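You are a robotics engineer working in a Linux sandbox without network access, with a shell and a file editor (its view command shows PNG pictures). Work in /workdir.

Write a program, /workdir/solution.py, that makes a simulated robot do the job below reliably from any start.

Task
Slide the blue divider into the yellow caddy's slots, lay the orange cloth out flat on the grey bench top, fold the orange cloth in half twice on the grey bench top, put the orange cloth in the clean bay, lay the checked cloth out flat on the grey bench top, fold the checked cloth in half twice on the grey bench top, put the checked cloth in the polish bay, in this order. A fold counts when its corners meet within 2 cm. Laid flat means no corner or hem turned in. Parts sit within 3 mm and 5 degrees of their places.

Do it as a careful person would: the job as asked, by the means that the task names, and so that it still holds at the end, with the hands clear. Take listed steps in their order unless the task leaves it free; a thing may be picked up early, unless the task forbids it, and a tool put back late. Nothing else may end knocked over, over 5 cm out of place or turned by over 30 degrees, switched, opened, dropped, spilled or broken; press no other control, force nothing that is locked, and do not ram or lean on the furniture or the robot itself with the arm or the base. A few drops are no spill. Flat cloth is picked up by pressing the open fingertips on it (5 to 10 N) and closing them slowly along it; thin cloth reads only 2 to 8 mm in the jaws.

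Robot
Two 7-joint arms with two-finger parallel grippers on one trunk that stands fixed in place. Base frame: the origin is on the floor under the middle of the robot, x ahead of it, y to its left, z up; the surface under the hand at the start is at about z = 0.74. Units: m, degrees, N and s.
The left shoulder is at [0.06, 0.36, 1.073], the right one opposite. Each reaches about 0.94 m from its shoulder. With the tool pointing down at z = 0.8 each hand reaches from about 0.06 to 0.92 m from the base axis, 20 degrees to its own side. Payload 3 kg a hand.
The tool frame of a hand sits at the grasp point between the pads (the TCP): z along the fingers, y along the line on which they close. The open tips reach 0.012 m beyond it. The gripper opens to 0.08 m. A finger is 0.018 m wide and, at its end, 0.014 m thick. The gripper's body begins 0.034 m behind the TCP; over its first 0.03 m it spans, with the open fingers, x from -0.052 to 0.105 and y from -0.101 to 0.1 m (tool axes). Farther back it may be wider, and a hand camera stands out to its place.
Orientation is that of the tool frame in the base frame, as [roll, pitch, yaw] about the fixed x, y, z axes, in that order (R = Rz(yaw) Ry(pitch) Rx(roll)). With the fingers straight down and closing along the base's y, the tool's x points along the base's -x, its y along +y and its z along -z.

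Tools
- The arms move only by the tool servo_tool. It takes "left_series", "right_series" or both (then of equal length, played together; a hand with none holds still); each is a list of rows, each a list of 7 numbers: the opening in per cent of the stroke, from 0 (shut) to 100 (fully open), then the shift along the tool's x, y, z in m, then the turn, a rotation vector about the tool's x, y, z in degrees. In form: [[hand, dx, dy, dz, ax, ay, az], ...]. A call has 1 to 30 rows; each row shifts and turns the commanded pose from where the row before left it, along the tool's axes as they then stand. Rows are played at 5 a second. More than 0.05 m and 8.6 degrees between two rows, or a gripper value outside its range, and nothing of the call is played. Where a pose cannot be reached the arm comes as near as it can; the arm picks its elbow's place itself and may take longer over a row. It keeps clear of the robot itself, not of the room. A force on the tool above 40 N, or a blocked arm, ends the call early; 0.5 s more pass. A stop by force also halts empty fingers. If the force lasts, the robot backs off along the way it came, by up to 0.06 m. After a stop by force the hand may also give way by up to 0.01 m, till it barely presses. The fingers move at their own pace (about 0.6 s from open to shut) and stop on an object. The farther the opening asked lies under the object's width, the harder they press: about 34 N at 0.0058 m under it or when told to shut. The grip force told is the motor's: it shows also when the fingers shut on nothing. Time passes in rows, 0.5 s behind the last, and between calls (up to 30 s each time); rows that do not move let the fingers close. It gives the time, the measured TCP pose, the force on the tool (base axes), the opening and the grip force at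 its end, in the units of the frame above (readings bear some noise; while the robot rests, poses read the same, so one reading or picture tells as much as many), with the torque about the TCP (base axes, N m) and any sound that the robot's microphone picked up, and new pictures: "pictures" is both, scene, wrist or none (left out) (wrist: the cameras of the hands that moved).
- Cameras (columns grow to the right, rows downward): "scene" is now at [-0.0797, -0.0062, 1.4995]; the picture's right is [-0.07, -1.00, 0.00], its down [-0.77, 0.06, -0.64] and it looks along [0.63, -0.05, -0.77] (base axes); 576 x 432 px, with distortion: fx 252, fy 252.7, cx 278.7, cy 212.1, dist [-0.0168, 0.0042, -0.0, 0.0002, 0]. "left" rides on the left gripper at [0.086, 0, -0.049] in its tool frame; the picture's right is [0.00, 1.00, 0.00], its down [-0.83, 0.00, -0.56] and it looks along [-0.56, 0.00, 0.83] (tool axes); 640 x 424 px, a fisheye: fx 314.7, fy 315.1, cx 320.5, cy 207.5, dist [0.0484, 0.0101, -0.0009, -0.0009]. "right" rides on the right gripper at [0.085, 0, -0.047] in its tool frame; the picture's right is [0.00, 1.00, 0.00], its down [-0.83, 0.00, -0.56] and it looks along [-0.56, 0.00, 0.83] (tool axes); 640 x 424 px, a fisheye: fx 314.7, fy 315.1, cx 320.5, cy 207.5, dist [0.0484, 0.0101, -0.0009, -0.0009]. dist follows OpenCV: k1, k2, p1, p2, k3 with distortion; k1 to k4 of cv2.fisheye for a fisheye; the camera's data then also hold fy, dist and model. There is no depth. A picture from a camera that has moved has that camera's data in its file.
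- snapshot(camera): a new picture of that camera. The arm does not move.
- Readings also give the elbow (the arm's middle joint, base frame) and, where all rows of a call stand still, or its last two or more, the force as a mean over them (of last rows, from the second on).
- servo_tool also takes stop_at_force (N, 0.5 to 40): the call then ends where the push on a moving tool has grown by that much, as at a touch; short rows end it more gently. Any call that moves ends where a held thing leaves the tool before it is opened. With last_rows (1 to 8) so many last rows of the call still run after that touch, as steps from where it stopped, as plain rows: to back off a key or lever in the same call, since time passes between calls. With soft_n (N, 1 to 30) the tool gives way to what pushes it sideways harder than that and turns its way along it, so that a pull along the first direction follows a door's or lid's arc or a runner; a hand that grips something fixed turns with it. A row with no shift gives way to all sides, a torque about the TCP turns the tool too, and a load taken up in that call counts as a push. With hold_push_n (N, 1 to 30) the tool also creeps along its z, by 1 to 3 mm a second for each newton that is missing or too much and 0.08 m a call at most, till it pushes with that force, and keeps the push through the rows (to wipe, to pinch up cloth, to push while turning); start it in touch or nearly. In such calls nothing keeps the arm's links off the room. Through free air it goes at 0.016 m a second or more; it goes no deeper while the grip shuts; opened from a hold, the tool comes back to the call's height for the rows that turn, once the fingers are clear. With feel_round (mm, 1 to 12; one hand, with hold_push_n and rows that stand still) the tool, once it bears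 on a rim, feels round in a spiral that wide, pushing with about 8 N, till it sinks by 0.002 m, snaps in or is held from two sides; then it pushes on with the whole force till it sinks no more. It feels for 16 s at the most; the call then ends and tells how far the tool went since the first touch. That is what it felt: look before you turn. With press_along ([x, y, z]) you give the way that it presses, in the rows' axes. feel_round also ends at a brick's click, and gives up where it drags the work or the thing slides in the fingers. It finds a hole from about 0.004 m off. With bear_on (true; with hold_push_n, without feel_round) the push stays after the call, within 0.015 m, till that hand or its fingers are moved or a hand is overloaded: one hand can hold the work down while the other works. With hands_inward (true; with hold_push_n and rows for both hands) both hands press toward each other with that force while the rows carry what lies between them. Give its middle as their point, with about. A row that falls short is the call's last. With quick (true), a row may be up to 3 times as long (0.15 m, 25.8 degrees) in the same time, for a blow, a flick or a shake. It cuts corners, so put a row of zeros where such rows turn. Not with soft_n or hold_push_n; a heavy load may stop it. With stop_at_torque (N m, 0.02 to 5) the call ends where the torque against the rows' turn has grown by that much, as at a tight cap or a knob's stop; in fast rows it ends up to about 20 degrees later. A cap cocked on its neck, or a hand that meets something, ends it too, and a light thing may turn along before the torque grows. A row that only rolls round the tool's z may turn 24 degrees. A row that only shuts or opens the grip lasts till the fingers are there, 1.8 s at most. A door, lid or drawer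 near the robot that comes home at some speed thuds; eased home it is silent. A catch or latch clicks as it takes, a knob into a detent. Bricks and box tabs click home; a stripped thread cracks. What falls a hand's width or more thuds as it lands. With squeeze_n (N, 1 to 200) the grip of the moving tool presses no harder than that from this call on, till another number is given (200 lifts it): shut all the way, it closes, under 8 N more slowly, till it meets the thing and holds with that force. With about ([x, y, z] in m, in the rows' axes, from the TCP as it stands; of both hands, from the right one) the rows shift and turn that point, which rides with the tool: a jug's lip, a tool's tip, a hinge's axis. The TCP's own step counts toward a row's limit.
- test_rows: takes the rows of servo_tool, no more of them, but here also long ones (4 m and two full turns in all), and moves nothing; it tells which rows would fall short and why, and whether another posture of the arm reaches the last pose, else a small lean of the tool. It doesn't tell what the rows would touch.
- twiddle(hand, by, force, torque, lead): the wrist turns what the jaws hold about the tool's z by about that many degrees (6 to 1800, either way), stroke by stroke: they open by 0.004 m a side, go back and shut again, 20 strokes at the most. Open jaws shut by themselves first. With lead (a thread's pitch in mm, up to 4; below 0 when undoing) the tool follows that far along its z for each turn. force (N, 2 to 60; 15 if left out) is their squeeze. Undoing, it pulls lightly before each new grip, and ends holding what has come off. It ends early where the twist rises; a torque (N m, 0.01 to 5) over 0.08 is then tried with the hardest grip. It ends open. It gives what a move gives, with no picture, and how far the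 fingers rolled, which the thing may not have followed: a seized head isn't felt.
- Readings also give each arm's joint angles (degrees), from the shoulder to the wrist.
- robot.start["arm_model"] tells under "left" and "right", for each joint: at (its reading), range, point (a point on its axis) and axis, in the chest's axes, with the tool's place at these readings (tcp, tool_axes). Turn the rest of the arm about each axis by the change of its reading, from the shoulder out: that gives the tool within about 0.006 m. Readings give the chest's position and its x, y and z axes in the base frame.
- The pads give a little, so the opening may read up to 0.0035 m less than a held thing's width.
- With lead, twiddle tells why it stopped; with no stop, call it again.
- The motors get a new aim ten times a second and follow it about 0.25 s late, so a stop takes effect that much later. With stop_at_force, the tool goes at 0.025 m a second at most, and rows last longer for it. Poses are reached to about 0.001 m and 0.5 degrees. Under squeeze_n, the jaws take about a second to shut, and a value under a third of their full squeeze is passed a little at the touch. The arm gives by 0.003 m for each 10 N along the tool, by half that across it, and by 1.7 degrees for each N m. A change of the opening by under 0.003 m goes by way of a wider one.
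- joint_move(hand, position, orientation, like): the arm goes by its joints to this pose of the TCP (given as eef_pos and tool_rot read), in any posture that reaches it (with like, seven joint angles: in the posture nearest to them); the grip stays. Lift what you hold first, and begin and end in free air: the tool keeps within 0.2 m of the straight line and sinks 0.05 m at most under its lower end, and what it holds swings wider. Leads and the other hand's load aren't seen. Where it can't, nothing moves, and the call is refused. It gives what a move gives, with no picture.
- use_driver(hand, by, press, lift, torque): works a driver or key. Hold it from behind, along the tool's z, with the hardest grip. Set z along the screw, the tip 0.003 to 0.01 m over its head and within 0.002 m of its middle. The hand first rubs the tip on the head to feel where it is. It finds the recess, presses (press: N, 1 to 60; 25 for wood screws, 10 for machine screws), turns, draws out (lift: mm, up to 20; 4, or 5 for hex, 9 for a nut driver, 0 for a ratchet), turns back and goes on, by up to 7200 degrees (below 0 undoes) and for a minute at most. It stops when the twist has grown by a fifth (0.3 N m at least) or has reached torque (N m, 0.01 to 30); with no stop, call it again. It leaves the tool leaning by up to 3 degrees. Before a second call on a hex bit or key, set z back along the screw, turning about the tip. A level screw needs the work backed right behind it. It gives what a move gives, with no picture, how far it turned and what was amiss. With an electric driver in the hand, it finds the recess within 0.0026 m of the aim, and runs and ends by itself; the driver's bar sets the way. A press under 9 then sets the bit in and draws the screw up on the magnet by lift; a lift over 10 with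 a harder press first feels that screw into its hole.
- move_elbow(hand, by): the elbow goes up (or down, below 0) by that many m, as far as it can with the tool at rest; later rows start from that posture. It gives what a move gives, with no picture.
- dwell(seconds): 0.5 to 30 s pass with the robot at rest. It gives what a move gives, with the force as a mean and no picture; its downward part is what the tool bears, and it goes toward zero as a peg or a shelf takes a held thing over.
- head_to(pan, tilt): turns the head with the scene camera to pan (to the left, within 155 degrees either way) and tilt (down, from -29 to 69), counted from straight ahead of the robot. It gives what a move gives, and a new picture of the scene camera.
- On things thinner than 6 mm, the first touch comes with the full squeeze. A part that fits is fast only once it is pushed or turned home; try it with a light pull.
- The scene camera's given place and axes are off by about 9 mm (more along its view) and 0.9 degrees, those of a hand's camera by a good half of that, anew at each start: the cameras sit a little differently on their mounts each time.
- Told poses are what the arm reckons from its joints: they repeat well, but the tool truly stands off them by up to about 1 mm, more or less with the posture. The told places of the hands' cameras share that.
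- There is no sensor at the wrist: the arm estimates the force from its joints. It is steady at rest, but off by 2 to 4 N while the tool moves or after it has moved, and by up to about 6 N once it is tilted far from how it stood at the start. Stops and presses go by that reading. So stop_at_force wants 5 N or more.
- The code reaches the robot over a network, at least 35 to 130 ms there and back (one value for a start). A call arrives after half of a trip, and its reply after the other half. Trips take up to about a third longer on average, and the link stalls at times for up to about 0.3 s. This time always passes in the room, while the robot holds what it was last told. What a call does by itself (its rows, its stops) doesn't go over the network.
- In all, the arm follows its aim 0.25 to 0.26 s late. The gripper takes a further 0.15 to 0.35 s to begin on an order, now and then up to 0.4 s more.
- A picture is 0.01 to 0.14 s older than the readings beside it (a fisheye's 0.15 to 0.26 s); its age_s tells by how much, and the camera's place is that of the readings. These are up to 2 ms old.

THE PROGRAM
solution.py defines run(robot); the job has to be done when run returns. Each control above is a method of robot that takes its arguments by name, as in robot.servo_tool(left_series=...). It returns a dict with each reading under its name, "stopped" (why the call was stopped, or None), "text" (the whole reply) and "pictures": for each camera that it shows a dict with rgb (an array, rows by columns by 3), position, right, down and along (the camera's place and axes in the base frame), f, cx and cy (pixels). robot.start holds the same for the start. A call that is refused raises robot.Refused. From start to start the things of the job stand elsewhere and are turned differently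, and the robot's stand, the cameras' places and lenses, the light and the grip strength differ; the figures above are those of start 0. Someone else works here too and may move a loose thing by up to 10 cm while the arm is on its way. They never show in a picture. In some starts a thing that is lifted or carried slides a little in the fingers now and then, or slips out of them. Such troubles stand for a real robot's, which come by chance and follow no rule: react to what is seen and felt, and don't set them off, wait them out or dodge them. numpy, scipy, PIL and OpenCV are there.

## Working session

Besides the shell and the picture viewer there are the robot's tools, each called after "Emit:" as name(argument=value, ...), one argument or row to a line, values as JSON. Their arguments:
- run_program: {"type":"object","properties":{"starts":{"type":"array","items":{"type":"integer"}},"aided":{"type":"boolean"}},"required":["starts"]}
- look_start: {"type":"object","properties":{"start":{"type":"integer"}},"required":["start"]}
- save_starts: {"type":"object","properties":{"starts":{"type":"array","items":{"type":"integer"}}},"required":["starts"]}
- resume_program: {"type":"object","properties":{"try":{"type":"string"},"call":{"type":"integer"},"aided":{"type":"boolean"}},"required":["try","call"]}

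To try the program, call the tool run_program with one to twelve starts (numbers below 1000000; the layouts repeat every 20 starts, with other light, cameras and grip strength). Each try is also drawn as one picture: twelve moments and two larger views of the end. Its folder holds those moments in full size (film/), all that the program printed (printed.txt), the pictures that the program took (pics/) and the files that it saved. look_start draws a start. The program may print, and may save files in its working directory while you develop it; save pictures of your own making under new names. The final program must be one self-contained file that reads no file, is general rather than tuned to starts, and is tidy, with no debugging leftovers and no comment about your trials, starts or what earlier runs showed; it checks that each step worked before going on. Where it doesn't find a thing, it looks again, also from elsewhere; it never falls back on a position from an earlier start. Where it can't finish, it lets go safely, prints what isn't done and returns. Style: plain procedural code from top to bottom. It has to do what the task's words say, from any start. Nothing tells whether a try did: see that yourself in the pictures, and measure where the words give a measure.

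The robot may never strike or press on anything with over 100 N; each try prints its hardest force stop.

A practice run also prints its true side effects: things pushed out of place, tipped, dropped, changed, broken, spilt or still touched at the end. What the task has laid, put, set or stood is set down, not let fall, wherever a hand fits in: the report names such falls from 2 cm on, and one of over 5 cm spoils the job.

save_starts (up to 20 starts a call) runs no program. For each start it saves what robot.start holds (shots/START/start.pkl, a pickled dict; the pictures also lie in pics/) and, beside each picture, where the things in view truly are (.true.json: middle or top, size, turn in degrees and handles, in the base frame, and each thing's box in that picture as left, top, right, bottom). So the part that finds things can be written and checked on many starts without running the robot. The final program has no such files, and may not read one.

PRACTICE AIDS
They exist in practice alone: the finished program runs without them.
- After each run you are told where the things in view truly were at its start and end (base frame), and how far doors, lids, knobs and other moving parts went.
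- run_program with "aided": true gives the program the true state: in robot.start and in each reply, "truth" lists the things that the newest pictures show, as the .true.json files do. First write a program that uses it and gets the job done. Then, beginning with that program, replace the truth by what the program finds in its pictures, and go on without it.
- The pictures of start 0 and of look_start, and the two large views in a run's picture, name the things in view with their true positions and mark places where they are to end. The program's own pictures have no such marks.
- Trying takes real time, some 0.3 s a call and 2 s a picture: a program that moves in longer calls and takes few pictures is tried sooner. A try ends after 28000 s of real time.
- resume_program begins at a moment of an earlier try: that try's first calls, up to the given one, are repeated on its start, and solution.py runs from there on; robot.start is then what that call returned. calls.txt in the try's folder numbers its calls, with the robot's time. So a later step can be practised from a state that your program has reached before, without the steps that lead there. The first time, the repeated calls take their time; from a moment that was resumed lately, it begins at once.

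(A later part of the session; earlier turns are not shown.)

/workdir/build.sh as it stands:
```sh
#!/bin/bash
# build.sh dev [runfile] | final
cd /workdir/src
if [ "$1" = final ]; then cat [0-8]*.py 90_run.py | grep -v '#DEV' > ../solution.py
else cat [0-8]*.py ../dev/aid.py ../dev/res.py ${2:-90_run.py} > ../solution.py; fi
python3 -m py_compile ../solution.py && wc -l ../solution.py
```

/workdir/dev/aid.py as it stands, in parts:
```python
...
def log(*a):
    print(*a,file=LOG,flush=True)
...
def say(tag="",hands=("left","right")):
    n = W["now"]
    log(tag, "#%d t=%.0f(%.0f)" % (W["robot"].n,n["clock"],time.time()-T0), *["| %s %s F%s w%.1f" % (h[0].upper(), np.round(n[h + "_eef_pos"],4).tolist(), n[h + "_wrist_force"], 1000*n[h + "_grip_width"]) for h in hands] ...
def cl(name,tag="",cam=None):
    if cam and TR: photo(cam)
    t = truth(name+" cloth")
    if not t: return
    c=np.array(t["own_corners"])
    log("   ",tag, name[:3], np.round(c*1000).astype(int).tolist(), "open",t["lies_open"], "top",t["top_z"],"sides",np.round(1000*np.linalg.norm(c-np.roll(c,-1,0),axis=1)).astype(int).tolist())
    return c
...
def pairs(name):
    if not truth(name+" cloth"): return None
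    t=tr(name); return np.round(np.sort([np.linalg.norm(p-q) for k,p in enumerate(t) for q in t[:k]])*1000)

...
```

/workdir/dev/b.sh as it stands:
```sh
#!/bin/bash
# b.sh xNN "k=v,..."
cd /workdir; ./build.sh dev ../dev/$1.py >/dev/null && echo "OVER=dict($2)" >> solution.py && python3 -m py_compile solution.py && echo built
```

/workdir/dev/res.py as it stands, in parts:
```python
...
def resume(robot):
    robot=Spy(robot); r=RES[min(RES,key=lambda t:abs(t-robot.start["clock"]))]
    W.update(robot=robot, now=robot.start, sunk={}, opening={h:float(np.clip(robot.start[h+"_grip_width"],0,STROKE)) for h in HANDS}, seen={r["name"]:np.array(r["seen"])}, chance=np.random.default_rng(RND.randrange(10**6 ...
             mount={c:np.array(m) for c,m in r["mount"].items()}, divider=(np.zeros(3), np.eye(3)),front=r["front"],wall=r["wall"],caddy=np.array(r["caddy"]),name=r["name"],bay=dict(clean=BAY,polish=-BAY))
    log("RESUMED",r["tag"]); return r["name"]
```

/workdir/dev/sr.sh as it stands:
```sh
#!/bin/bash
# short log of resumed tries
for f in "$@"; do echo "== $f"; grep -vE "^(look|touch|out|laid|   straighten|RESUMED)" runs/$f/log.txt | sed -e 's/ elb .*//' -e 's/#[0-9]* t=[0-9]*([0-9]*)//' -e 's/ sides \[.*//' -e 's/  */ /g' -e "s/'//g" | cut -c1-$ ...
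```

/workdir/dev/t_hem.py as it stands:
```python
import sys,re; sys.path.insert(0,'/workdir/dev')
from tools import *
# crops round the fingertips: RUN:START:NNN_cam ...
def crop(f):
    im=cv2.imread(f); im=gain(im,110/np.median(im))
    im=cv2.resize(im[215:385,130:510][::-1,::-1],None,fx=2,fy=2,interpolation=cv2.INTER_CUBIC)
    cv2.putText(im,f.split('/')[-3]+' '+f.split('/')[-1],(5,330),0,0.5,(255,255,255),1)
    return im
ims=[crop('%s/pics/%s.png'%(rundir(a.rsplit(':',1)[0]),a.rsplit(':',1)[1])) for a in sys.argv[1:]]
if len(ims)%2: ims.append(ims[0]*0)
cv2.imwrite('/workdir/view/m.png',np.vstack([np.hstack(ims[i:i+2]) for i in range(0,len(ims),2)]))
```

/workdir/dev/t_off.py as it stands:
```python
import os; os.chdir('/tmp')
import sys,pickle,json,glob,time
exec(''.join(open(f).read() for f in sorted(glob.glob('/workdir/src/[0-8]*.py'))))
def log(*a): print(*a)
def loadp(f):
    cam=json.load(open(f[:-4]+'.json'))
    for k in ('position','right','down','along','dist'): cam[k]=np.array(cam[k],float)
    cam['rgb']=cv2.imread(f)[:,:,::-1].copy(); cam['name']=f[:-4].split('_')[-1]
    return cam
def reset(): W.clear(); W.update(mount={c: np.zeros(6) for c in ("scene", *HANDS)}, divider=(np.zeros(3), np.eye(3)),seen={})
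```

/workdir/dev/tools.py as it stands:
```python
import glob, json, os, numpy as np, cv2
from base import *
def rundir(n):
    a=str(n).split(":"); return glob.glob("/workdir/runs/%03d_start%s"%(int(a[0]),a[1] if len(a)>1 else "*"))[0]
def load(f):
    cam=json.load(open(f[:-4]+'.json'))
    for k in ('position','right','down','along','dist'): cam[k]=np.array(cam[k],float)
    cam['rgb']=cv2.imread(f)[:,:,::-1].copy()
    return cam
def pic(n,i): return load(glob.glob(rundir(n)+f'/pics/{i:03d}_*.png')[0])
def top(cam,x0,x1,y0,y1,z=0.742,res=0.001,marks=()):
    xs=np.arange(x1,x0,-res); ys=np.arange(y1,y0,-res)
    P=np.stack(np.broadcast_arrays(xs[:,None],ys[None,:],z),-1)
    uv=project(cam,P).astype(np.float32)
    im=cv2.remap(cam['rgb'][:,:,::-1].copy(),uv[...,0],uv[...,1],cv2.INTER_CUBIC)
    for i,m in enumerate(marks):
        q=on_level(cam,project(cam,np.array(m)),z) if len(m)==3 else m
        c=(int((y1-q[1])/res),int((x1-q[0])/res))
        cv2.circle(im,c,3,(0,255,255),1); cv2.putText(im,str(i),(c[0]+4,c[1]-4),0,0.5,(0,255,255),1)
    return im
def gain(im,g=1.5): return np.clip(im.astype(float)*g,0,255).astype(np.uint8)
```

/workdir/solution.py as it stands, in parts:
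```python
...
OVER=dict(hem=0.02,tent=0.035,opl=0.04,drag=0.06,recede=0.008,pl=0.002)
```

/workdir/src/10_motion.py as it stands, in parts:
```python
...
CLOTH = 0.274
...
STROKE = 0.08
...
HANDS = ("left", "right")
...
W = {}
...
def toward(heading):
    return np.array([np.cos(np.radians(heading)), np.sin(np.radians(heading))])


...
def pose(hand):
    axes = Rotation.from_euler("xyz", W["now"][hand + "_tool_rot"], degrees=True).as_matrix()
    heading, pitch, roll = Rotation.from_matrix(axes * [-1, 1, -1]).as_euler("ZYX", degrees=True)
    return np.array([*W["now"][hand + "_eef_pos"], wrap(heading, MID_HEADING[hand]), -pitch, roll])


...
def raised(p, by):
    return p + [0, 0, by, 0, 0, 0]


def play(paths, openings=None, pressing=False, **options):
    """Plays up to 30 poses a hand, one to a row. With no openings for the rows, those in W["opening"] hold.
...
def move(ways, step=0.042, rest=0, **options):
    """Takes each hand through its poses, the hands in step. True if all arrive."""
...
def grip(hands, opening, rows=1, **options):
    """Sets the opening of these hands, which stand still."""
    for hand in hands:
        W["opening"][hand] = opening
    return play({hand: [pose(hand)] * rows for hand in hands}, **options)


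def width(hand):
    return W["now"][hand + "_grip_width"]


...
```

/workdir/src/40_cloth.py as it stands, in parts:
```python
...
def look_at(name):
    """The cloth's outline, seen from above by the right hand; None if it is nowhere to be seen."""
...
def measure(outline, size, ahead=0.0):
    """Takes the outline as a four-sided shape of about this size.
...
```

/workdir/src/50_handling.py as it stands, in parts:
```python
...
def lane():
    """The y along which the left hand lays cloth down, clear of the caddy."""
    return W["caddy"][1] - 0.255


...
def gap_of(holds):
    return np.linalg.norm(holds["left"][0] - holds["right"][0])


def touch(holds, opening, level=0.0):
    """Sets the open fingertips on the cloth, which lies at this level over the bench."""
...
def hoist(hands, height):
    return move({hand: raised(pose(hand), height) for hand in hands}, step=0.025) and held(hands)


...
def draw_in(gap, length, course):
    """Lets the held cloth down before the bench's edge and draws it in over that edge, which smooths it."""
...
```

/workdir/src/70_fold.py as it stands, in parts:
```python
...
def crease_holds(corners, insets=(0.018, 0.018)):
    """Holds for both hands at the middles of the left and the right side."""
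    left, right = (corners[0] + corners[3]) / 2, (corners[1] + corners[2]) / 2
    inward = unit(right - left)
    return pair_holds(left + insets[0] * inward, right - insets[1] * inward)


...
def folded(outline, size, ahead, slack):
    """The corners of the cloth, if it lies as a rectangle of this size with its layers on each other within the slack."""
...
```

```bash
cd /workdir; dev/sr.sh 041_start111 042_start111; python3 dev/t_hem.py $(for r in 41 42; do ls runs/0${r}_start111/pics | grep left.png | tail -4 | sed "s/.png//;s/^/$r:111:/"; done); python3 -c "
import cv2
a=cv2.imread('/workdir/view/m.png'); cv2.imwrite('/workdir/view/m.png',cv2.resize(a,None,fx=0.7,fy=0.7,interpolation=cv2.INTER_AREA))"
```

```text
== 041_start111
TRY {hem: 0.022, tent: 0.02, opl: 0.034}
 touch ora [[369, -163, 743], [595, -3, 743], [597, -2, 741], [371, -162, 741]] open 0.52 top 0.75
 tent ora [[380, -174, 743], [600, -21, 743], [603, -20, 741], [381, -173, 741]] open 0.47 top 0.775
 down ora [[381, -174, 743], [598, -21, 743], [602, -20, 741], [382, -173, 741]] open 0.47 top 0.775
RESULT | L [0.4938, -0.099, 0.7572] F[-0.8, 1.5, 10.7] w2.2 | R [0.5486, -0.1782, 0.7749] F[-0.5, 1.0, 0.4] w3.5
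 gathered ora [[385, -160, 743], [581, -20, 742], [586, -19, 741], [386, -160, 741]] open 0.44 top 0.775
LIFTED | L [0.4928, -0.0981, 0.8075] F[-0.2, 0.4, -0.1] w2.2 | R [0.5511, -0.1783, 0.8055] F[-0.8, 0.0, -1.5] w3.5
 lifted ora [[395, -149, 743], [566, -28, 743], [575, -25, 741], [395, -155, 741]] open 0.39 top 0.812
PAIRS [ 6. 10.]
== 042_start111
TRY {hem: 0.02, tent: 0.035, opl: 0.04, drag: 0.06, recede: 0.008, pl: 0.002}
 touch ora [[369, -163, 743], [594, -3, 743], [597, -2, 741], [370, -162, 741]] open 0.52 top 0.75
 SHORT [[0.014, 0.019, 0.0, 0.1, 0.2, 0.1], [0.021, 0.03, 0.012, 0.1, 0.2, 0.1]] head pan, tilt: [-1.6, 47.6]
 tent ora [[410, -172, 743], [585, -49, 744], [596, -38, 741], [405, -173, 741]] open 0.44 top 0.79
 SHORT [[0.013, 0.018, 0.014, 0.0, 0.2, 0.1]] head pan, tilt: [-1.6, 47.6]
 down ora [[410, -172, 743], [585, -49, 744], [596, -38, 741], [405, -173, 741]] open 0.44 top 0.791
RESULT | L [0.5195, -0.1356, 0.7711] F[0.0, 1.1, 0.6] w40.0 | R [0.5711, -0.2069, 0.7905] F[-0.4, 0.0, 0.3] w2.2
 gathered ora [[410, -172, 743], [585, -49, 744], [596, -38, 741], [405, -173, 741]] open 0.44 top 0.791
 SHORT [[0.011, 0.015, 0.028, 0.0, 0.3, 0.1], [0.007, 0.01, 0.008, 0.1, 0.0, 0.1]] head pan, tilt: [-1.6, 47.6]
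LIFTED | L [0.5216, -0.1386, 0.7797] F[0.0, 0.6, 0.6] w3.7 | R [0.5783, -0.216, 0.7979] F[-1.0, 2.2, 1.2] w2.2
 lifted ora [[422, -174, 743], [577, -63, 744], [588, -52, 741], [417, -175, 741]] open 0.41 top 0.798
PAIRS [ 5. 16.]
```

View /workdir/view/m.png

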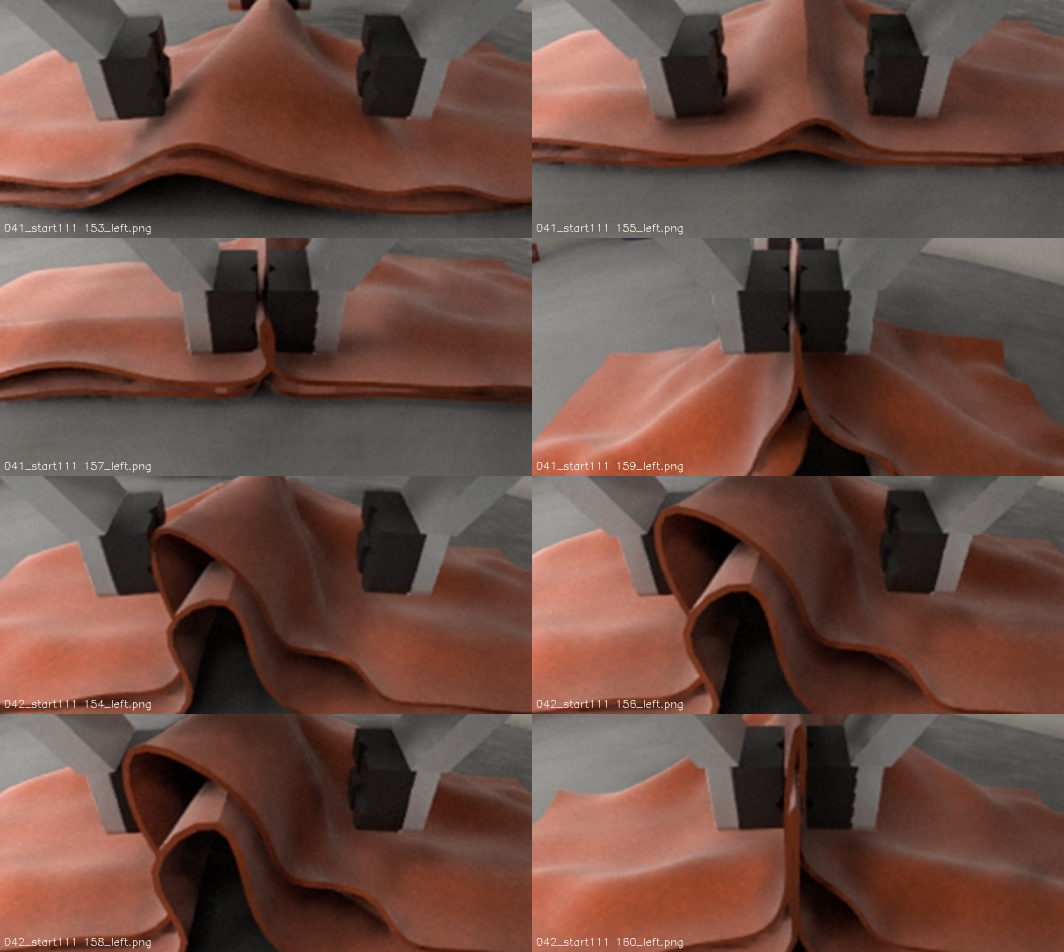

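```bash
cd /workdir
cat > dev/x25.py <<'EOF'
def stroke(start, gap, press, stride=0.005, dither=0.0002):
    gaps=[gap,*np.linspace(gap,0,int(gap/stride)+2),0,0]
    for h in start: W["opening"][h]=gap
    return play({h:[raised(start[h],-press[h]-dither*(i%2)) for i in range(len(gaps))] for h in start}, gaps, True, squeeze_n=30)
def attempt(name,hem=0.018,crease=0.012,pl=0.005,pr=0.005,op=0.044,lift=0.075,op2=0.03,down=0.035,finish=True,look=False,rounds=2):
    corners=np.array([[0.5946, -0.0028], [0.6687, -0.1099], [0.4485, -0.2688], [0.3661, -0.1595]])
    if look: corners=measure(look_at(name),np.array([CLOTH,CLOTH/2]),35)[0]
    log("TRY",OVER)
    holds=crease_holds(corners,(hem,crease)); gap=gap_of(holds); heading=holds["left"][1]
    touch(holds,op); start={h:pose(h) for h in HANDS}
    stroke(start,op,dict(left=pl,right=pr)); say("RESULT"); cl(name,"gathered")
    for k in range(rounds+1):
        move({h:raised(start[h],lift) for h in HANDS},step=0.025,rest=1)
        say("LIFTED"); cl(name,"lifted","left"); log("PAIRS",pairs(name)[:2])
        if 0.003<width("left")<0.0055 or k==rounds: break
        grip(["left"],op2); cl(name,"open","left")
        move({"left":raised(start["left"],lift-down)},step=0.015,rest=1); cl(name,"down","left")
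        grip(["left"],0.0); say("AGAIN")
    if finish and 0.003<width("left")<0.0055:
        end=max(W["front"]+0.17,0.45); hoist(HANDS,CLOTH/2-lift); say("hoisted"); cl(name,"hang","left")
        W["seen"][name]=np.array([end-0.05,lane()-gap/2])
        draw_in(gap,CLOTH/2,[(end-0.06,lane(),0.03),(end,lane(),0.018)])
        folded(look_at(name),np.full(2,CLOTH/2),0,[0.008,0.014])
def run(robot):
    name=resume(robot); W["opening"].update(left=STROKE,right=STROKE)
    attempt(name,**OVER)
EOF
cat > dev/hm.sh <<'EOF'
#!/bin/bash
# hm.sh RUN START [scale]: all left wrist crops of a resumed try
cd /workdir; python3 dev/t_hem.py $(ls runs/$(printf %03d $1)_start$2/pics | grep left.png | sed "s/.png//;s/^/$1:$2:/"); python3 -c "
import cv2
a=cv2.imread('/workdir/view/m.png'); cv2.imwrite('/workdir/view/m.png',cv2.resize(a,None,fx=${3:-0.65},fy=${3:-0.65},interpolation=cv2.INTER_AREA))"
EOF
chmod +x dev/hm.sh; dev/b.sh x25 ""
```

```text
built
```

Emit:
resume_program(
  try="035_start111",
  call=115,
  aided=true,
)

```text
start 111: the program ran to its end; ended at 264 s after 19 calls; force stops 0; side effects: wiper orange is still touched; picture: runs/043_start111/film.png
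truly, at the start (base frame, m): blue divider middle [0.551, 0.437, 0.78], turned -94.0 degrees; orange cloth middle [0.512, -0.271, 0.758], its own corners [[0.489, -0.289, 0.741], [0.45, -0.206, 0.741], [0.538, -0.183, 0.741], [0.585, -0.351, 0.741]], 30% lying open; grey bench top top [0.745, 0.295, 0.74], turned 90.0 degrees; clean bay top [0.67, 0.25, 0.744], turned -180.0 degrees; checked cloth middle [0.738, -0.255, 0.757], its own corners [[0.794, -0.303, 0.744], [0.783, -0.192, 0.743], [0.73, -0.143, 0.744], [0.703, -0.316, 0.745]], 27% lying open; polish bay top [0.48, 0.25, 0.744], turned -180.0 degrees; yellow wiper caddy middle [0.575, 0.25, 0.767], turned -180.0 degrees; divider rest middle [0.551, 0.437, 0.751], turned -94.0 degrees
truly, at the end (base frame, m): blue divider middle [0.574, 0.249, 0.778], turned -180.0 degrees; orange cloth middle [0.522, -0.143, 0.766], its own corners [[0.426, -0.129, 0.743], [0.547, -0.044, 0.743], [0.559, -0.042, 0.741], [0.421, -0.136, 0.741]], 32% lying open; grey bench top top [0.745, 0.295, 0.74], turned 90.0 degrees; clean bay top [0.67, 0.25, 0.744], turned -180.0 degrees; checked cloth middle [0.77, -0.423, 0.758], its own corners [[0.725, -0.461, 0.742], [0.77, -0.379, 0.749], [0.819, -0.42, 0.741], [0.715, -0.387, 0.741]], 19% lying open; polish bay top [0.48, 0.25, 0.744], turned -180.0 degrees; yellow wiper caddy middle [0.575, 0.25, 0.767], turned -180.0 degrees
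```

```bash
cd /workdir; dev/sr.sh 043_start111; dev/hm.sh 43 111
```

```text
== 043_start111
TRY {}
RESULT | L [0.4921, -0.0968, 0.7572] F[-0.6, 1.6, 12.9] w2.2 | R [0.5532, -0.179, 0.7552] F[-0.4, -0.8, 12.5] w3.5
 gathered ora [[385, -153, 743], [578, -14, 743], [590, -11, 741], [381, -161, 741]] open 0.47 top 0.759
LIFTED | L [0.49, -0.0953, 0.8307] F[1.0, -0.2, 0.1] w2.2 | R [0.5503, -0.1804, 0.8297] F[-1.9, 0.1, 0.2] w3.5
 lifted ora [[410, -133, 743], [549, -38, 743], [562, -35, 741], [408, -141, 741]] open 0.34 top 0.831
PAIRS [ 8. 13.]
 open ora [[424, -129, 743], [547, -44, 743], [559, -42, 741], [419, -137, 741]] open 0.33 top 0.831
 down ora [[424, -129, 743], [547, -44, 743], [559, -42, 741], [419, -137, 741]] open 0.33 top 0.831
AGAIN | L [0.4915, -0.0968, 0.7973] F[0.3, 1.2, -0.1] w0.0 | R [0.5507, -0.1805, 0.8297] F[-1.0, -0.5, -0.1] w3.5
LIFTED | L [0.4909, -0.0959, 0.8324] F[-0.2, 0.6, 0.3] w0.0 | R [0.552, -0.1791, 0.8312] F[-0.6, 1.9, 1.0] w3.5
 lifted ora [[424, -129, 743], [547, -44, 743], [559, -42, 741], [420, -137, 741]] open 0.32 top 0.832
PAIRS [ 9. 12.]
 open ora [[424, -129, 743], [547, -44, 743], [559, -42, 741], [420, -137, 741]] open 0.32 top 0.832
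 down ora [[426, -129, 743], [547, -44, 743], [559, -42, 741], [421, -136, 741]] open 0.32 top 0.832
AGAIN | L [0.4909, -0.0964, 0.7978] F[0.0, 1.5, -0.3] w0.0 | R [0.5521, -0.1793, 0.8312] F[1.0, 0.3, -0.7] w3.5
LIFTED | L [0.4917, -0.0965, 0.8321] F[-0.8, -0.2, -0.7] w0.0 | R [0.5516, -0.1792, 0.8307] F[-1.2, 0.3, -1.0] w3.5
 lifted ora [[426, -129, 743], [547, -44, 743], [559, -42, 741], [421, -136, 741]] open 0.32 top 0.831
PAIRS [ 9. 12.]
```

View /workdir/view/m.png

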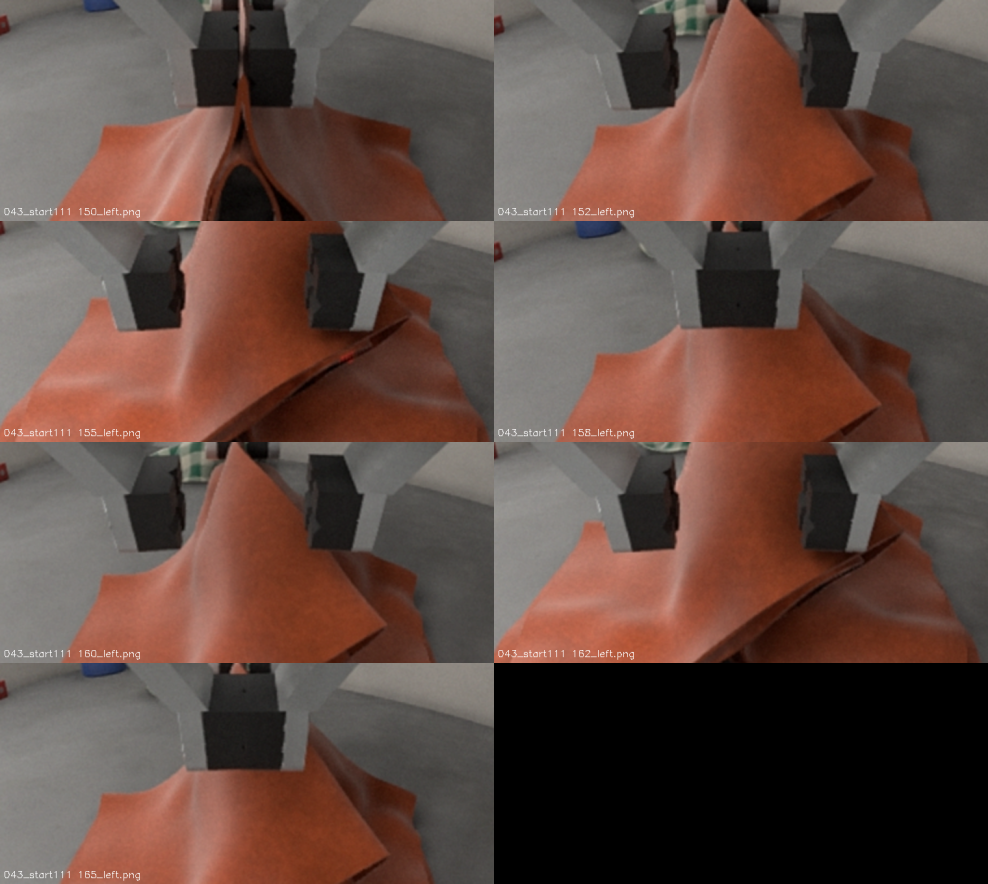

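```bash
cd /workdir; cat > dev/t_f2.py <<'EOF'
import re,glob,sys,numpy as np
for f in sorted(glob.glob('/workdir/runs/%s_start*/log.txt'%sys.argv[1])):
    L=open(f).read().split('\n'); mode=''
    for i,l in enumerate(L):
        if l.startswith('FOLD_'): mode=l
        if l.startswith('state'): mode=''
        if 'gathered' in l and 'SECOND' in mode:
            p=[x for x in L[:i] if x.startswith('pinch')][-1]
            s=[x for x in L[:i] if ' seen ' in x][-1]
            C=lambda x:np.array(eval(re.search(r'\[\[.*?\]\]',x).group(0)),float)
            a,b=C(s),C(l)
            P=[np.array(eval(x))[:2]*1000 for x in re.findall(r'[LR] (\[.*?\])',p)]
            u=(P[0]-P[1])/np.linalg.norm(P[0]-P[1]); v=np.array([u[1],-u[0]])
            o=np.argsort(a[:,:2]@v); out=[]
            for k,sg in ((o[:2],-1),(o[2:],1)):
                lo,top=k[np.argsort(a[k,2])]
                out.append('across %+3.0f along %+3.0f lag %+3.0f'%((a[lo,:2]-a[top,:2])@u,sg*(a[lo,:2]-a[top,:2])@v,sg*((b[lo,:2]-b[top,:2])-(a[lo,:2]-a[top,:2]))@v))
            h=[x for x in L[i+1:i+4] if x.startswith('hoisted')]
            w=lambda x:'/'.join(re.findall(r' w([\d.]+)',x))
            print(f.split('/')[-2][-3:],l.split()[1],w(p),'>',w(h[0]) if h else 'R',' | '.join(out),'F',[round(eval(x)[2]) for x in re.findall(r'F(\[.*?\])',p)],'inset %.0f off %.0f'%((a[:,:2].mean(0)-P[0])@u,(a[:,:2].mean(0)-P[0])@v),'z',re.search(r'L \[.*?, (0\.7\d+)\]',p).group(1))
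EOF
python3 dev/t_f2.py 035
```

```text
101 ora 3.6/4.9 > 2.2/4.8 across  -3 along  -0 lag  +8 | across  -1 along  +1 lag +11 F [15, 12] inset 21 off -0 z 0.7577
101 ora 3.7/3.7 > 2.4/2.0 across  +2 along +12 lag +10 | across +12 along  -9 lag +12 F [14, 15] inset 18 off -2 z 0.7577
102 ora 2.2/3.7 > R across  -1 along  -1 lag +10 | across  -2 along  +1 lag +12 F [9, 12] inset 19 off 1 z 0.7564
102 ora 2.6/3.3 > R across  -3 along  +1 lag  +2 | across  -4 along  +4 lag  +5 F [11, 14] inset 16 off -0 z 0.7567
102 ora 2.2/3.7 > R across  -1 along  -1 lag  +5 | across  -4 along  +5 lag  +8 F [4, 7] inset 16 off -0 z 0.7566
102 ora 3.3/3.3 > 3.3/3.3 across  -1 along  -1 lag  +0 | across  -4 along  +5 lag  -0 F [9, 11] inset 17 off -1 z 0.7567
102 che 2.2/3.3 > R across  +4 along  +4 lag  +1 | across  +3 along  -6 lag +10 F [11, 15] inset 19 off -2 z 0.7564
102 che 4.1/3.3 > 2.2/3.3 across  +4 along  +2 lag  +9 | across  -3 along  +3 lag  +1 F [11, 11] inset 18 off -0 z 0.7564
102 che 2.2/4.8 > R across  -2 along  +6 lag  +1 | across  +3 along  -7 lag  +6 F [9, 13] inset 18 off 0 z 0.7563
102 che 2.2/3.3 > R across  -3 along  +7 lag  -0 | across  -0 along  -3 lag  +1 F [7, 12] inset 17 off -0 z 0.7569
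102 che 3.0/3.3 > 3.0/3.3 across  -4 along  +8 lag  +2 | across  +2 along  -6 lag  +2 F [9, 13] inset 18 off -1 z 0.7565
103 ora 6.2/6.9 > R across  -1 along  -1 lag  +9 | across  -2 along  -1 lag +11 F [13, 13] inset 20 off -1 z 0.7564
103 ora 6.2/4.1 > R across  -3 along  +3 lag  +5 | across -12 along  +8 lag  +2 F [11, 14] inset 18 off -2 z 0.7565
103 ora 5.5/7.1 > R across  -3 along  +2 lag  +5 | across -14 along  +9 lag  +0 F [12, 14] inset 19 off -2 z 0.7566
103 ora 6.2/6.9 > R across  -2 along  +2 lag  +7 | across -15 along  +8 lag  +3 F [13, 14] inset 17 off -2 z 0.7565
103 ora 2.3/5.3 > R across  -1 along  -1 lag  +7 | across  -2 along  +3 lag  +7 F [12, 16] inset 19 off 2 z 0.7565
103 ora 4.8/3.9 > 2.3/3.7 across  -3 along  +2 lag  +7 | across  -5 along  +7 lag  +1 F [12, 15] inset 20 off -1 z 0.7563
105 ora 3.4/4.1 > 2.7/4.1 across  +1 along  -4 lag +17 | across  +2 along  -4 lag  -8 F [14, 13] inset 21 off 3 z 0.7564
105 ora 2.7/5.1 > R across  +1 along  -4 lag +11 | across  -1 along  +7 lag  +8 F [9, 10] inset 19 off 0 z 0.7565
105 ora 2.4/4.1 > R across  -2 along  +0 lag  +8 | across  -2 along  +8 lag  +6 F [10, 8] inset 17 off 0 z 0.7565
105 ora 3.7/4.1 > 2.7/4.1 across  -5 along  +2 lag  +7 | across  -2 along  +8 lag  +4 F [13, 12] inset 20 off 0 z 0.7564
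106 ora 3.1/4.6 > 2.6/4.6 across  +1 along  +1 lag  +8 | across  -1 along  -3 lag +10 F [14, 16] inset 20 off -3 z 0.757
106 ora 2.2/3.3 > R across  -2 along  -1 lag  +8 | across  -1 along  +5 lag  +6 F [9, 14] inset 20 off -3 z 0.7572
106 ora 3.5/3.3 > 2.6/3.3 across  -3 along  +2 lag  -1 | across  -4 along +10 lag  -2 F [11, 19] inset 21 off -1 z 0.7572
106 ora 2.4/3.5 > R across  -0 along  +6 lag  +6 | across  -0 along  -3 lag +11 F [12, 14] inset 22 off -2 z 0.7572
106 ora 3.7/3.7 > 3.3/3.5 across  -2 along +10 lag  -3 | across +10 along  -8 lag  -1 F [12, 15] inset 21 off -1 z 0.7572
107 ora 3.6/4.7 > 2.3/4.7 across  -2 along  +5 lag  +7 | across  +3 along  -4 lag +10 F [11, 12] inset 19 off -2 z 0.7564
108 ora 4.0/3.9 > 4.0/3.9 across  +3 along  +2 lag  +1 | across  -2 along  -1 lag  +1 F [11, 14] inset 17 off -1 z 0.7555
108 che 2.2/3.7 > R across  +3 along  -2 lag +11 | across  +0 along  +5 lag  +7 F [9, 12] inset 18 off 1 z 0.7554
108 che 2.2/3.7 > R across  +2 along  +2 lag  +6 | across  -2 along  +8 lag  +3 F [9, 13] inset 18 off -1 z 0.7551
108 che 2.2/3.6 > R across  +3 along  +2 lag  +7 | across  -4 along  +8 lag  +2 F [7, 12] inset 18 off -0 z 0.7552
108 che 2.2/3.7 > R across  +2 along  +3 lag  +6 | across  -3 along  +7 lag  +4 F [11, 15] inset 16 off -1 z 0.7552
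108 che 3.7/2.2 > R across  +1 along +12 lag  +0 | across  -4 along +10 lag  -6 F [12, 13] inset 18 off 2 z 0.7554
108 che 3.3/2.2 > R across  -0 along +11 lag  -1 | across  +3 along  -4 lag  +2 F [11, 14] inset 17 off -0 z 0.7556
108 che 3.6/2.1 > R across  -1 along +11 lag  +1 | across  +2 along  -2 lag  +0 F [8, 14] inset 19 off 1 z 0.7554
108 che 3.7/2.9 > 3.7/2.9 across  +2 along -10 lag  -1 | across  +3 along  -3 lag  +2 F [10, 14] inset 19 off 2 z 0.7554
111 ora 2.2/2.9 > R across  +0 along  -1 lag  +7 | across  -0 along  +2 lag  +9 F [14, 12] inset 19 off 0 z 0.757
111 ora 2.2/3.1 > R across  -1 along  -1 lag  +8 | across  -0 along  +2 lag  +6 F [11, 9] inset 18 off 0 z 0.7572
111 ora 2.2/4.0 > R across  -3 along  +4 lag  +3 | across  -1 along  +5 lag  +4 F [14, 12] inset 17 off -1 z 0.7569
111 ora 2.4/4.0 > R across  -4 along  +5 lag  +4 | across  -2 along  +5 lag  +3 F [14, 12] inset 16 off -1 z 0.7569
```

```bash
cd /workdir
cat > dev/x26.py <<'EOF'
def stroke(start, gap, press, stride=0.005, dither=0.0002):
    gaps=[gap,*np.linspace(gap,0,int(gap/stride)+2),0,0]
    for h in start: W["opening"][h]=gap
    return play({h:[raised(start[h],-press[h]-dither*(i%2)) for i in range(len(gaps))] for h in start}, gaps, True, squeeze_n=30)
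def attempt(name,hem=0.024,crease=0.010,pr=0.005,op=0.044,lift=0.025,drag=0.03,op2=0.04,up=0.004,finish=True,look=False):
    corners=np.array([[0.5946, -0.0028], [0.6687, -0.1099], [0.4485, -0.2688], [0.3661, -0.1595]])
    if look: corners=measure(look_at(name),np.array([CLOTH,CLOTH/2]),35)[0]
    log("TRY",OVER)
    holds=crease_holds(corners,(hem,crease)); gap=gap_of(holds); heading=holds["left"][1]
    touch(holds,op); start={h:pose(h) for h in HANDS}
    W["opening"]["left"]=op2; move({"left":raised(start["left"],up)})
    stroke({"right":start["right"]},op,dict(right=pr)); say("RESULT"); cl(name,"gathered")
    shift=np.array([*(drag*toward(heading)),0,0,0,0])
    move({"left":[raised(start["left"],up),raised(start["left"]+shift,up)],"right":[raised(start["right"],lift),raised(start["right"]+shift,lift)]},step=0.012,rest=1)
    say("DRAGGED"); cl(name,"dragged","left")
    stroke({"left":start["left"]+shift},op2,dict(left=-up),0.008); say("CLOSED"); cl(name,"closed","left")
    move({h:raised(start[h]+shift,0.06) for h in HANDS},step=0.025,rest=1)
    say("LIFTED"); cl(name,"lifted","left"); log("PAIRS",pairs(name)[:2])
    if finish and 0.003<width("left")<0.0055:
        end=max(W["front"]+0.17,0.45); hoist(HANDS,CLOTH/2-0.06); say("hoisted"); cl(name,"hang","left")
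        W["seen"][name]=np.array([end-0.05,lane()-gap/2])
        draw_in(gap,CLOTH/2,[(end-0.06,lane(),0.03),(end,lane(),0.018)])
        folded(look_at(name),np.full(2,CLOTH/2),0,[0.008,0.014])
def run(robot):
    name=resume(robot); W["opening"].update(left=STROKE,right=STROKE)
    attempt(name,**OVER)
EOF
dev/b.sh x26 ""
```

```text
built
```

Emit:
resume_program(
  try="035_start111",
  call=115,
  aided=true,
)

```text
start 111: the program ran to its end; ended at 272 s after 18 calls; force stops 0; side effects: none; picture: runs/044_start111/film.png
truly, at the start (base frame, m): blue divider middle [0.551, 0.437, 0.78], turned -94.0 degrees; orange cloth middle [0.512, -0.271, 0.758], its own corners [[0.489, -0.289, 0.741], [0.45, -0.206, 0.741], [0.538, -0.183, 0.741], [0.585, -0.351, 0.741]], 30% lying open; grey bench top top [0.745, 0.295, 0.74], turned 90.0 degrees; clean bay top [0.67, 0.25, 0.744], turned -180.0 degrees; checked cloth middle [0.738, -0.255, 0.757], its own corners [[0.794, -0.303, 0.744], [0.783, -0.192, 0.743], [0.73, -0.143, 0.744], [0.703, -0.316, 0.745]], 27% lying open; polish bay top [0.48, 0.25, 0.744], turned -180.0 degrees; yellow wiper caddy middle [0.575, 0.25, 0.767], turned -180.0 degrees; divider rest middle [0.551, 0.437, 0.751], turned -94.0 degrees
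truly, at the end (base frame, m): blue divider middle [0.574, 0.249, 0.778], turned -180.0 degrees; orange cloth middle [0.472, -0.044, 0.744], its own corners [[0.41, 0.025, 0.747], [0.419, 0.025, 0.741], [0.41, 0.023, 0.743], [0.408, 0.023, 0.745]], 26% lying open; clean bay top [0.67, 0.25, 0.744], turned -180.0 degrees; checked cloth middle [0.77, -0.423, 0.758], its own corners [[0.725, -0.461, 0.742], [0.77, -0.379, 0.749], [0.819, -0.42, 0.741], [0.715, -0.387, 0.741]], 19% lying open; polish bay top [0.48, 0.25, 0.744], turned -180.0 degrees; yellow wiper caddy middle [0.575, 0.25, 0.767], turned -180.0 degrees; divider rest middle [0.551, 0.437, 0.751], turned -94.0 degrees
```

```bash
cd /workdir; dev/sr.sh 044_start111; dev/hm.sh 44 111
```

```text
== 044_start111
TRY {}
RESULT | L [0.4952, -0.1003, 0.7599] F[0.0, 1.2, 0.2] w40.0 | R [0.5541, -0.181, 0.7554] F[-0.3, -0.7, 11.5] w3.5
 gathered ora [[379, -176, 743], [600, -15, 743], [603, -14, 741], [381, -174, 741]] open 0.48 top 0.755
DRAGGED | L [0.512, -0.125, 0.7612] F[0.4, 0.7, -0.1] w40.0 | R [0.5692, -0.2052, 0.7803] F[-0.2, -0.4, -0.3] w3.3
 dragged ora [[400, -177, 743], [601, -40, 743], [604, -39, 741], [402, -176, 741]] open 0.45 top 0.78
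CLOSED | L [0.5134, -0.1244, 0.7612] F[0.9, 1.5, 1.6] w3.7 | R [0.5692, -0.2052, 0.7803] F[-0.7, -0.7, 0.4] w3.3
 closed ora [[408, -165, 743], [584, -42, 742], [589, -41, 741], [408, -165, 741]] open 0.42 top 0.78
LIFTED | L [0.5122, -0.1249, 0.8171] F[-0.5, 0.5, -0.2] w3.7 | R [0.5712, -0.205, 0.8157] F[0.2, -0.7, 0.0] w3.3
 lifted ora [[425, -148, 743], [554, -53, 743], [558, -51, 741], [426, -148, 741]] open 0.33 top 0.829
PAIRS [2. 5.]
hoisted | L [0.513, -0.1246, 0.8934] F[-0.1, 0.5, -1.1] w3.7 | R [0.5708, -0.2057, 0.892] F[-0.9, 0.4, -0.4] w3.3
 hang ora [[478, -126, 772], [495, -108, 771], [492, -110, 765], [486, -119, 765]] open 0.08 top 0.906
 seen ora [[410, 25, 747], [419, 25, 741], [410, 23, 743], [408, 23, 745]] open 0.26 top 0.755
FOLDED True blunt 5 stray 2 quad [133. 135. 138. 141.] PAIRS [ 3. 3. 4. 9. 11. 12.]
```

View /workdir/view/m.png

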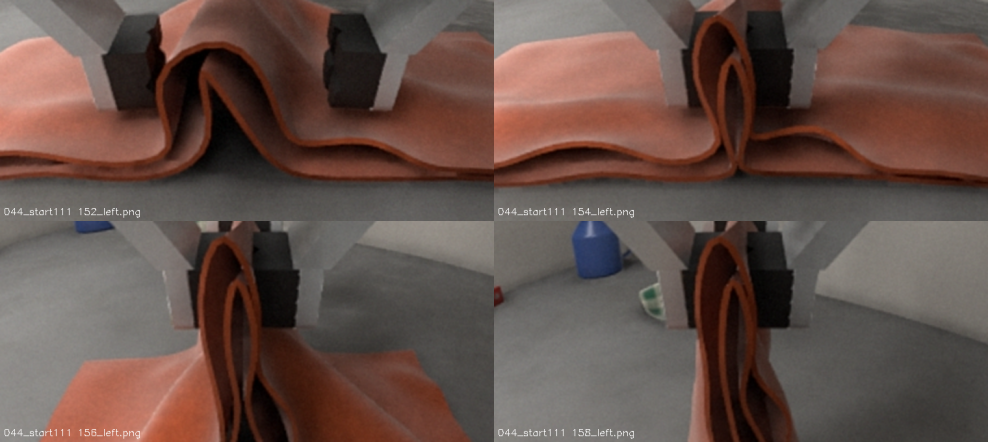

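```bash
cd /workdir; cat > dev/t_f1.py <<'EOF'
import re,glob,sys,numpy as np
C=lambda x:np.array(eval(re.search(r'\[\[.*?\]\]',x).group(0)),float)
w=lambda x:'/'.join(re.findall(r' w([\d.]+)',x))
for f in sorted(glob.glob('/workdir/runs/%s_start*/log.txt'%sys.argv[1])):
    L=open(f).read().split('\n'); mode=''
    for i,l in enumerate(L):
        if l.startswith('FOLD_'): mode=l
        if l.startswith('state'): mode=''
        if 'gathered' in l and 'FIRST' in mode:
            p=[x for x in L[:i] if x.startswith('pinch')][-1]
            s=[x for x in L[:i] if ' seen ' in x][-1]; fl=[x for x in L[:i] if 'flat?' in x][-1]; lk=[x for x in L[:i] if x.startswith('look')][-1][:6]
            a,b=C(s)[:,:2],C(l)[:,:2]
            P=[np.array(eval(x))[:2]*1000 for x in re.findall(r'[LR] (\[.*?\])',p)]
            u=(P[0]-P[1])/np.linalg.norm(P[0]-P[1]); v=np.array([u[1],-u[0]])
            o=np.argsort(-a@u); out=[]
            for k,q in ((o[:2],P[0]),(o[2:],P[1])):
                k=k[np.argsort(a[k]@v)]
                out.append('off %+3.0f len %3.0f in %2.0f moved %+3.0f %+3.0f'%((a[k].mean(0)-q)@v,np.linalg.norm(a[k[0]]-a[k[1]]),abs((a[k].mean(0)-q)@u),*((b[k]-a[k])@v)))
            nx=L[i+1:i+14]; r=[x for x in nx if x.startswith('FOLDED') or x.startswith('RESTORED') or x.startswith('SET')]
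            r=r[0] if r else ''
            print(f.split('/')[-2][-3:],lk,l.split()[1],w(p),' | '.join(out),re.search(r'open \S+',s).group(0),[round(eval(x)[2]) for x in re.findall(r'F(\[.*?\])',p)],r[:12],re.sub(r'\s+',' ',r.split('PAIRS')[-1])[:11] if 'PAIRS' in r else '')
EOF
python3 dev/t_f1.py 035
```

```text
101 look11 ora 2.4/2.4 off  +0 len 277 in 21 moved +19 -18 | off  -7 len 260 in 17 moved +20 -16 open 1.0 [8, 7] FOLDED True   [ 3. 7. 27
101 look23 ora 2.4/2.4 off  -1 len 276 in 19 moved +35 -18 | off  +4 len 276 in 19 moved +17 -21 open 1.0 [10, 6] FOLDED True   [ 15. 16. 
102 look08 ora 2.2/2.2 off  -2 len 278 in 19 moved +20 -18 | off  +1 len 277 in 21 moved +19 -18 open 1.0 [7, 6] FOLDED True   [ 2. 3. 27
102 look17 che 3.3/2.2 off  +3 len 276 in 16 moved +25 -19 | off  +2 len 264 in 22 moved +14 -15 open 0.98 [8, 6] FOLDED True   [ 6. 7. 26
102 look28 che 2.2/3.0 off  +2 len 276 in 18 moved +20 -19 | off  +0 len 274 in 19 moved +19 -18 open 1.0 [6, 8] FOLDED True   [ 7. 10. 2
103 look11 ora 2.3/8.0 off  -7 len 263 in 16 moved +20 -18 | off  +1 len 270 in 18 moved +20 -17 open 1.0 [5, 10] RESTORED 
103 look14 ora 5.7/3.2 off  -6 len 264 in 15 moved +21 -17 | off  +0 len 269 in 19 moved +18 -20 open 0.99 [7, 9] RESTORED 
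103 look17 ora 2.3/2.3 off  -6 len 263 in 17 moved +19 -18 | off  +0 len 269 in 19 moved +19 -20 open 1.0 [8, 8] FOLDED True   [ 2. 14. 2
103 look28 ora 2.3/2.5 off  +1 len 275 in 21 moved +19 -20 | off  +2 len 275 in 13 moved +18 -21 open 0.99 [5, 9] FOLDED True   [ 6. 11. 2
104 look06 ora 5.3/2.4 off  +4 len 276 in 15 moved +22 -12 | off  +1 len 272 in 22 moved +19 -19 open 0.98 [8, 5] FOLDED False  [ 17. 32. 
104 look10 ora 4.9/10.9 off  -0 len 277 in 19 moved +20 -19 | off  -5 len 257 in 21 moved +20 -19 open 0.99 [9, 8] RESTORED 
104 look13 ora 2.4/10.9 off  -2 len 277 in 20 moved +20 -18 | off  -3 len 257 in 19 moved +19 -16 open 0.99 [7, 9] RESTORED 
104 look18 ora 2.4/10.9 off  -1 len 276 in 21 moved +20 -18 | off  -4 len 255 in 20 moved +18 -16 open 1.0 [6, 8] RESTORED 
104 look23 ora 2.4/10.9 off  -0 len 276 in 21 moved +19 -19 | off  -5 len 255 in 19 moved +19 -16 open 0.99 [8, 14] RESTORED 
105 look06 ora 2.4/2.4 off  +3 len 275 in 19 moved +24  -9 | off  +1 len 273 in 20 moved +16 -17 open 0.99 [4, 4] FOLDED False  [ 15. 32. 
105 look13 ora 2.4/2.4 off  +1 len 274 in 22 moved +19 -20 | off  +1 len 272 in 19 moved +18 -18 open 1.0 [9, 6] FOLDED True   [ 4. 4. 27
105 look23 ora 2.4/2.4 off  -7 len 256 in 21 moved +18 -14 | off  +3 len 276 in 16 moved +20 -18 open 0.99 [7, 6] FOLDED True   [ 4. 7. 27
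106 look09 ora 9.9/2.2 off  -6 len 256 in 17 moved +19 -17 | off  -2 len 273 in 23 moved +20 -20 open 0.97 [8, 7] RESTORED 
106 look12 ora 9.9/2.2 off  -6 len 255 in 18 moved +19 -16 | off  -1 len 273 in 22 moved +19 -20 open 0.96 [8, 9] RESTORED 
106 look15 ora 2.2/2.2 off  -8 len 255 in 17 moved +18 -20 | off  -1 len 271 in 22 moved +17 -18 open 0.98 [3, 8] FOLDED True   [ 2. 7. 27
106 look21 ora 2.2/2.2 off  -6 len 266 in 18 moved +19 -16 | off  -3 len 273 in 18 moved +19 -16 open 0.98 [8, 8] FOLDED True   [ 5. 6. 27
106 look31 ora 2.2/2.2 off  -2 len 275 in 18 moved +20 -19 | off  +1 len 278 in 20 moved +20 -19 open 0.99 [7, 9] FOLDED True   [ 3. 6. 27
107 look31 ora 2.5/2.5 off  -1 len 272 in 17 moved +20 -17 | off  -0 len 273 in 22 moved +19 -19 open 0.98 [6, 6] FOLDED True   [ 5. 9. 27
108 look06 ora 2.4/2.4 off  +2 len 276 in 18 moved +18 -21 | off  +2 len 274 in 20 moved +20 -19 open 0.99 [5, 5] FOLDED True   [ 3. 5. 27
108 look15 che 2.4/2.4 off  +2 len 275 in 20 moved +18 -17 | off  +4 len 273 in 17 moved +20 -20 open 0.99 [4, 6] FOLDED True   [ 6. 8. 27
108 look31 che 2.5/2.5 off  -0 len 277 in 22 moved +22 -19 | off  +1 len 272 in 19 moved +21 -28 open 1.0 [6, 5] FOLDED True   [ 10. 12. 
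109 look20 ora 2.5/2.3 off  -0 len 276 in 18 moved +19 -20 | off  +4 len 269 in 20 moved +24 -13 open 0.99 [8, 10] FOLDED False  [ 16. 28. 
111 look08 ora 2.2/2.2 off  +0 len 277 in 18 moved +19 -20 | off  +3 len 276 in 23 moved +18 -20 open 1.0 [9, 7] FOLDED True   [ 2. 3. 27
111 look13 ora 2.4/2.2 off  -0 len 275 in 15 moved +20 -19 | off  +3 len 267 in 19 moved +15 -17 open 0.99 [8, 4] FOLDED True   [ 4. 5. 27
111 look26 ora 2.4/2.2 off  +1 len 274 in 19 moved +35 -21 | off  +3 len 273 in 21 moved +23 -13 open 1.0 [8, 7] FOLDED False  [ 17. 29. 
111 look32 ora 2.2/2.2 off  +1 len 276 in 20 moved +18 -21 | off  +0 len 268 in 21 moved +25 -11 open 1.0 [8, 7] FOLDED False  [ 12. 29. 
```

```bash
cd /workdir; cat dev/tools.py | head -60; cat dev/t_flat.py; cat dev/t_tops.py
```

```text
import glob, json, os, numpy as np, cv2
from base import *
def rundir(n):
    a=str(n).split(":"); return glob.glob("/workdir/runs/%03d_start%s"%(int(a[0]),a[1] if len(a)>1 else "*"))[0]
def load(f):
    cam=json.load(open(f[:-4]+'.json'))
    for k in ('position','right','down','along','dist'): cam[k]=np.array(cam[k],float)
    cam['rgb']=cv2.imread(f)[:,:,::-1].copy()
    return cam
def pic(n,i): return load(glob.glob(rundir(n)+f'/pics/{i:03d}_*.png')[0])
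def top(cam,x0,x1,y0,y1,z=0.742,res=0.001,marks=()):
    xs=np.arange(x1,x0,-res); ys=np.arange(y1,y0,-res)
    P=np.stack(np.broadcast_arrays(xs[:,None],ys[None,:],z),-1)
    uv=project(cam,P).astype(np.float32)
    im=cv2.remap(cam['rgb'][:,:,::-1].copy(),uv[...,0],uv[...,1],cv2.INTER_CUBIC)
    for i,m in enumerate(marks):
        q=on_level(cam,project(cam,np.array(m)),z) if len(m)==3 else m
        c=(int((y1-q[1])/res),int((x1-q[0])/res))
        cv2.circle(im,c,3,(0,255,255),1); cv2.putText(im,str(i),(c[0]+4,c[1]-4),0,0.5,(0,255,255),1)
    return im
def gain(im,g=1.5): return np.clip(im.astype(float)*g,0,255).astype(np.uint8)
exec(open('/workdir/dev/t_off.py').read())
rows=[]
for f in sorted(glob.glob('/workdir/runs/%s_start*/top*.pkl'%sys.argv[1])):
    D=pickle.load(open(f,'rb')); o=D['outline']
    if o is None or not D['truth']: continue
    share=area_of(o)/CLOTH**2
    if share<0.92: continue
    c=rectangle_around(o,np.full(2,CLOTH)); q=trued(o,c)
    a,s=shortfall(o,q); a0,s0=shortfall(o,c)
    t=np.array(D['truth']['own_corners'])
    off=np.linalg.norm(t[None,:,:2]-q[:,None],axis=2).min(1)
    L=np.linalg.norm(q-np.roll(q,-1,0),axis=1)
    rows.append((share,f[14:-4],'%.3f'%share,'rect',np.round(a0*1000),round(s0*1000),'trued',np.round(a*1000),round(s*1000),'L',np.round(L*1000),'off',np.round(off*1000),D['truth']['lies_open'],'top',D['truth']['top_z']))
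for r in sorted(rows,key=lambda r:r[0]): print(*r[1:])
# t_tops.py RUN starts(comma) [first look] [count]: one row of looks per start, cropped round the cloth
import sys,glob,pickle,cv2,numpy as np
run=int(sys.argv[1]); first=int(sys.argv[3]) if len(sys.argv)>3 else 1; count=int(sys.argv[4]) if len(sys.argv)>4 else 12
S=int(1920/count); rows=[]
for s in sys.argv[2].split(','):
    row=[]
    for k in range(first,first+count):
        f='/workdir/runs/%03d_start%s/top%02d'%(run,s,k); im=cv2.imread(f+'.png')
        if im is None: row.append(np.zeros((S,S,3),np.uint8)); continue
        D=pickle.load(open(f+'.pkl','rb')); o=D['outline']
        c=(o.min(0)+o.max(0))/2 if o is not None else np.array([0.5,-0.2])
        px=(im.shape[1]-(c[1]-D['W']['wall'])/0.0015, im.shape[0]-(c[0]-D['W']['front']+0.03)/0.0015)
        im=cv2.resize(cv2.getRectSubPix(im,(270,270),tuple(map(float,px))),(S,S),interpolation=cv2.INTER_AREA)
        cv2.putText(im,'%s:%d'%(s,k),(2,12),0,0.4,(255,255,255),1); row.append(im)
    rows.append(np.hstack(row))
cv2.imwrite('/workdir/view/m.png',np.vstack(rows))
```

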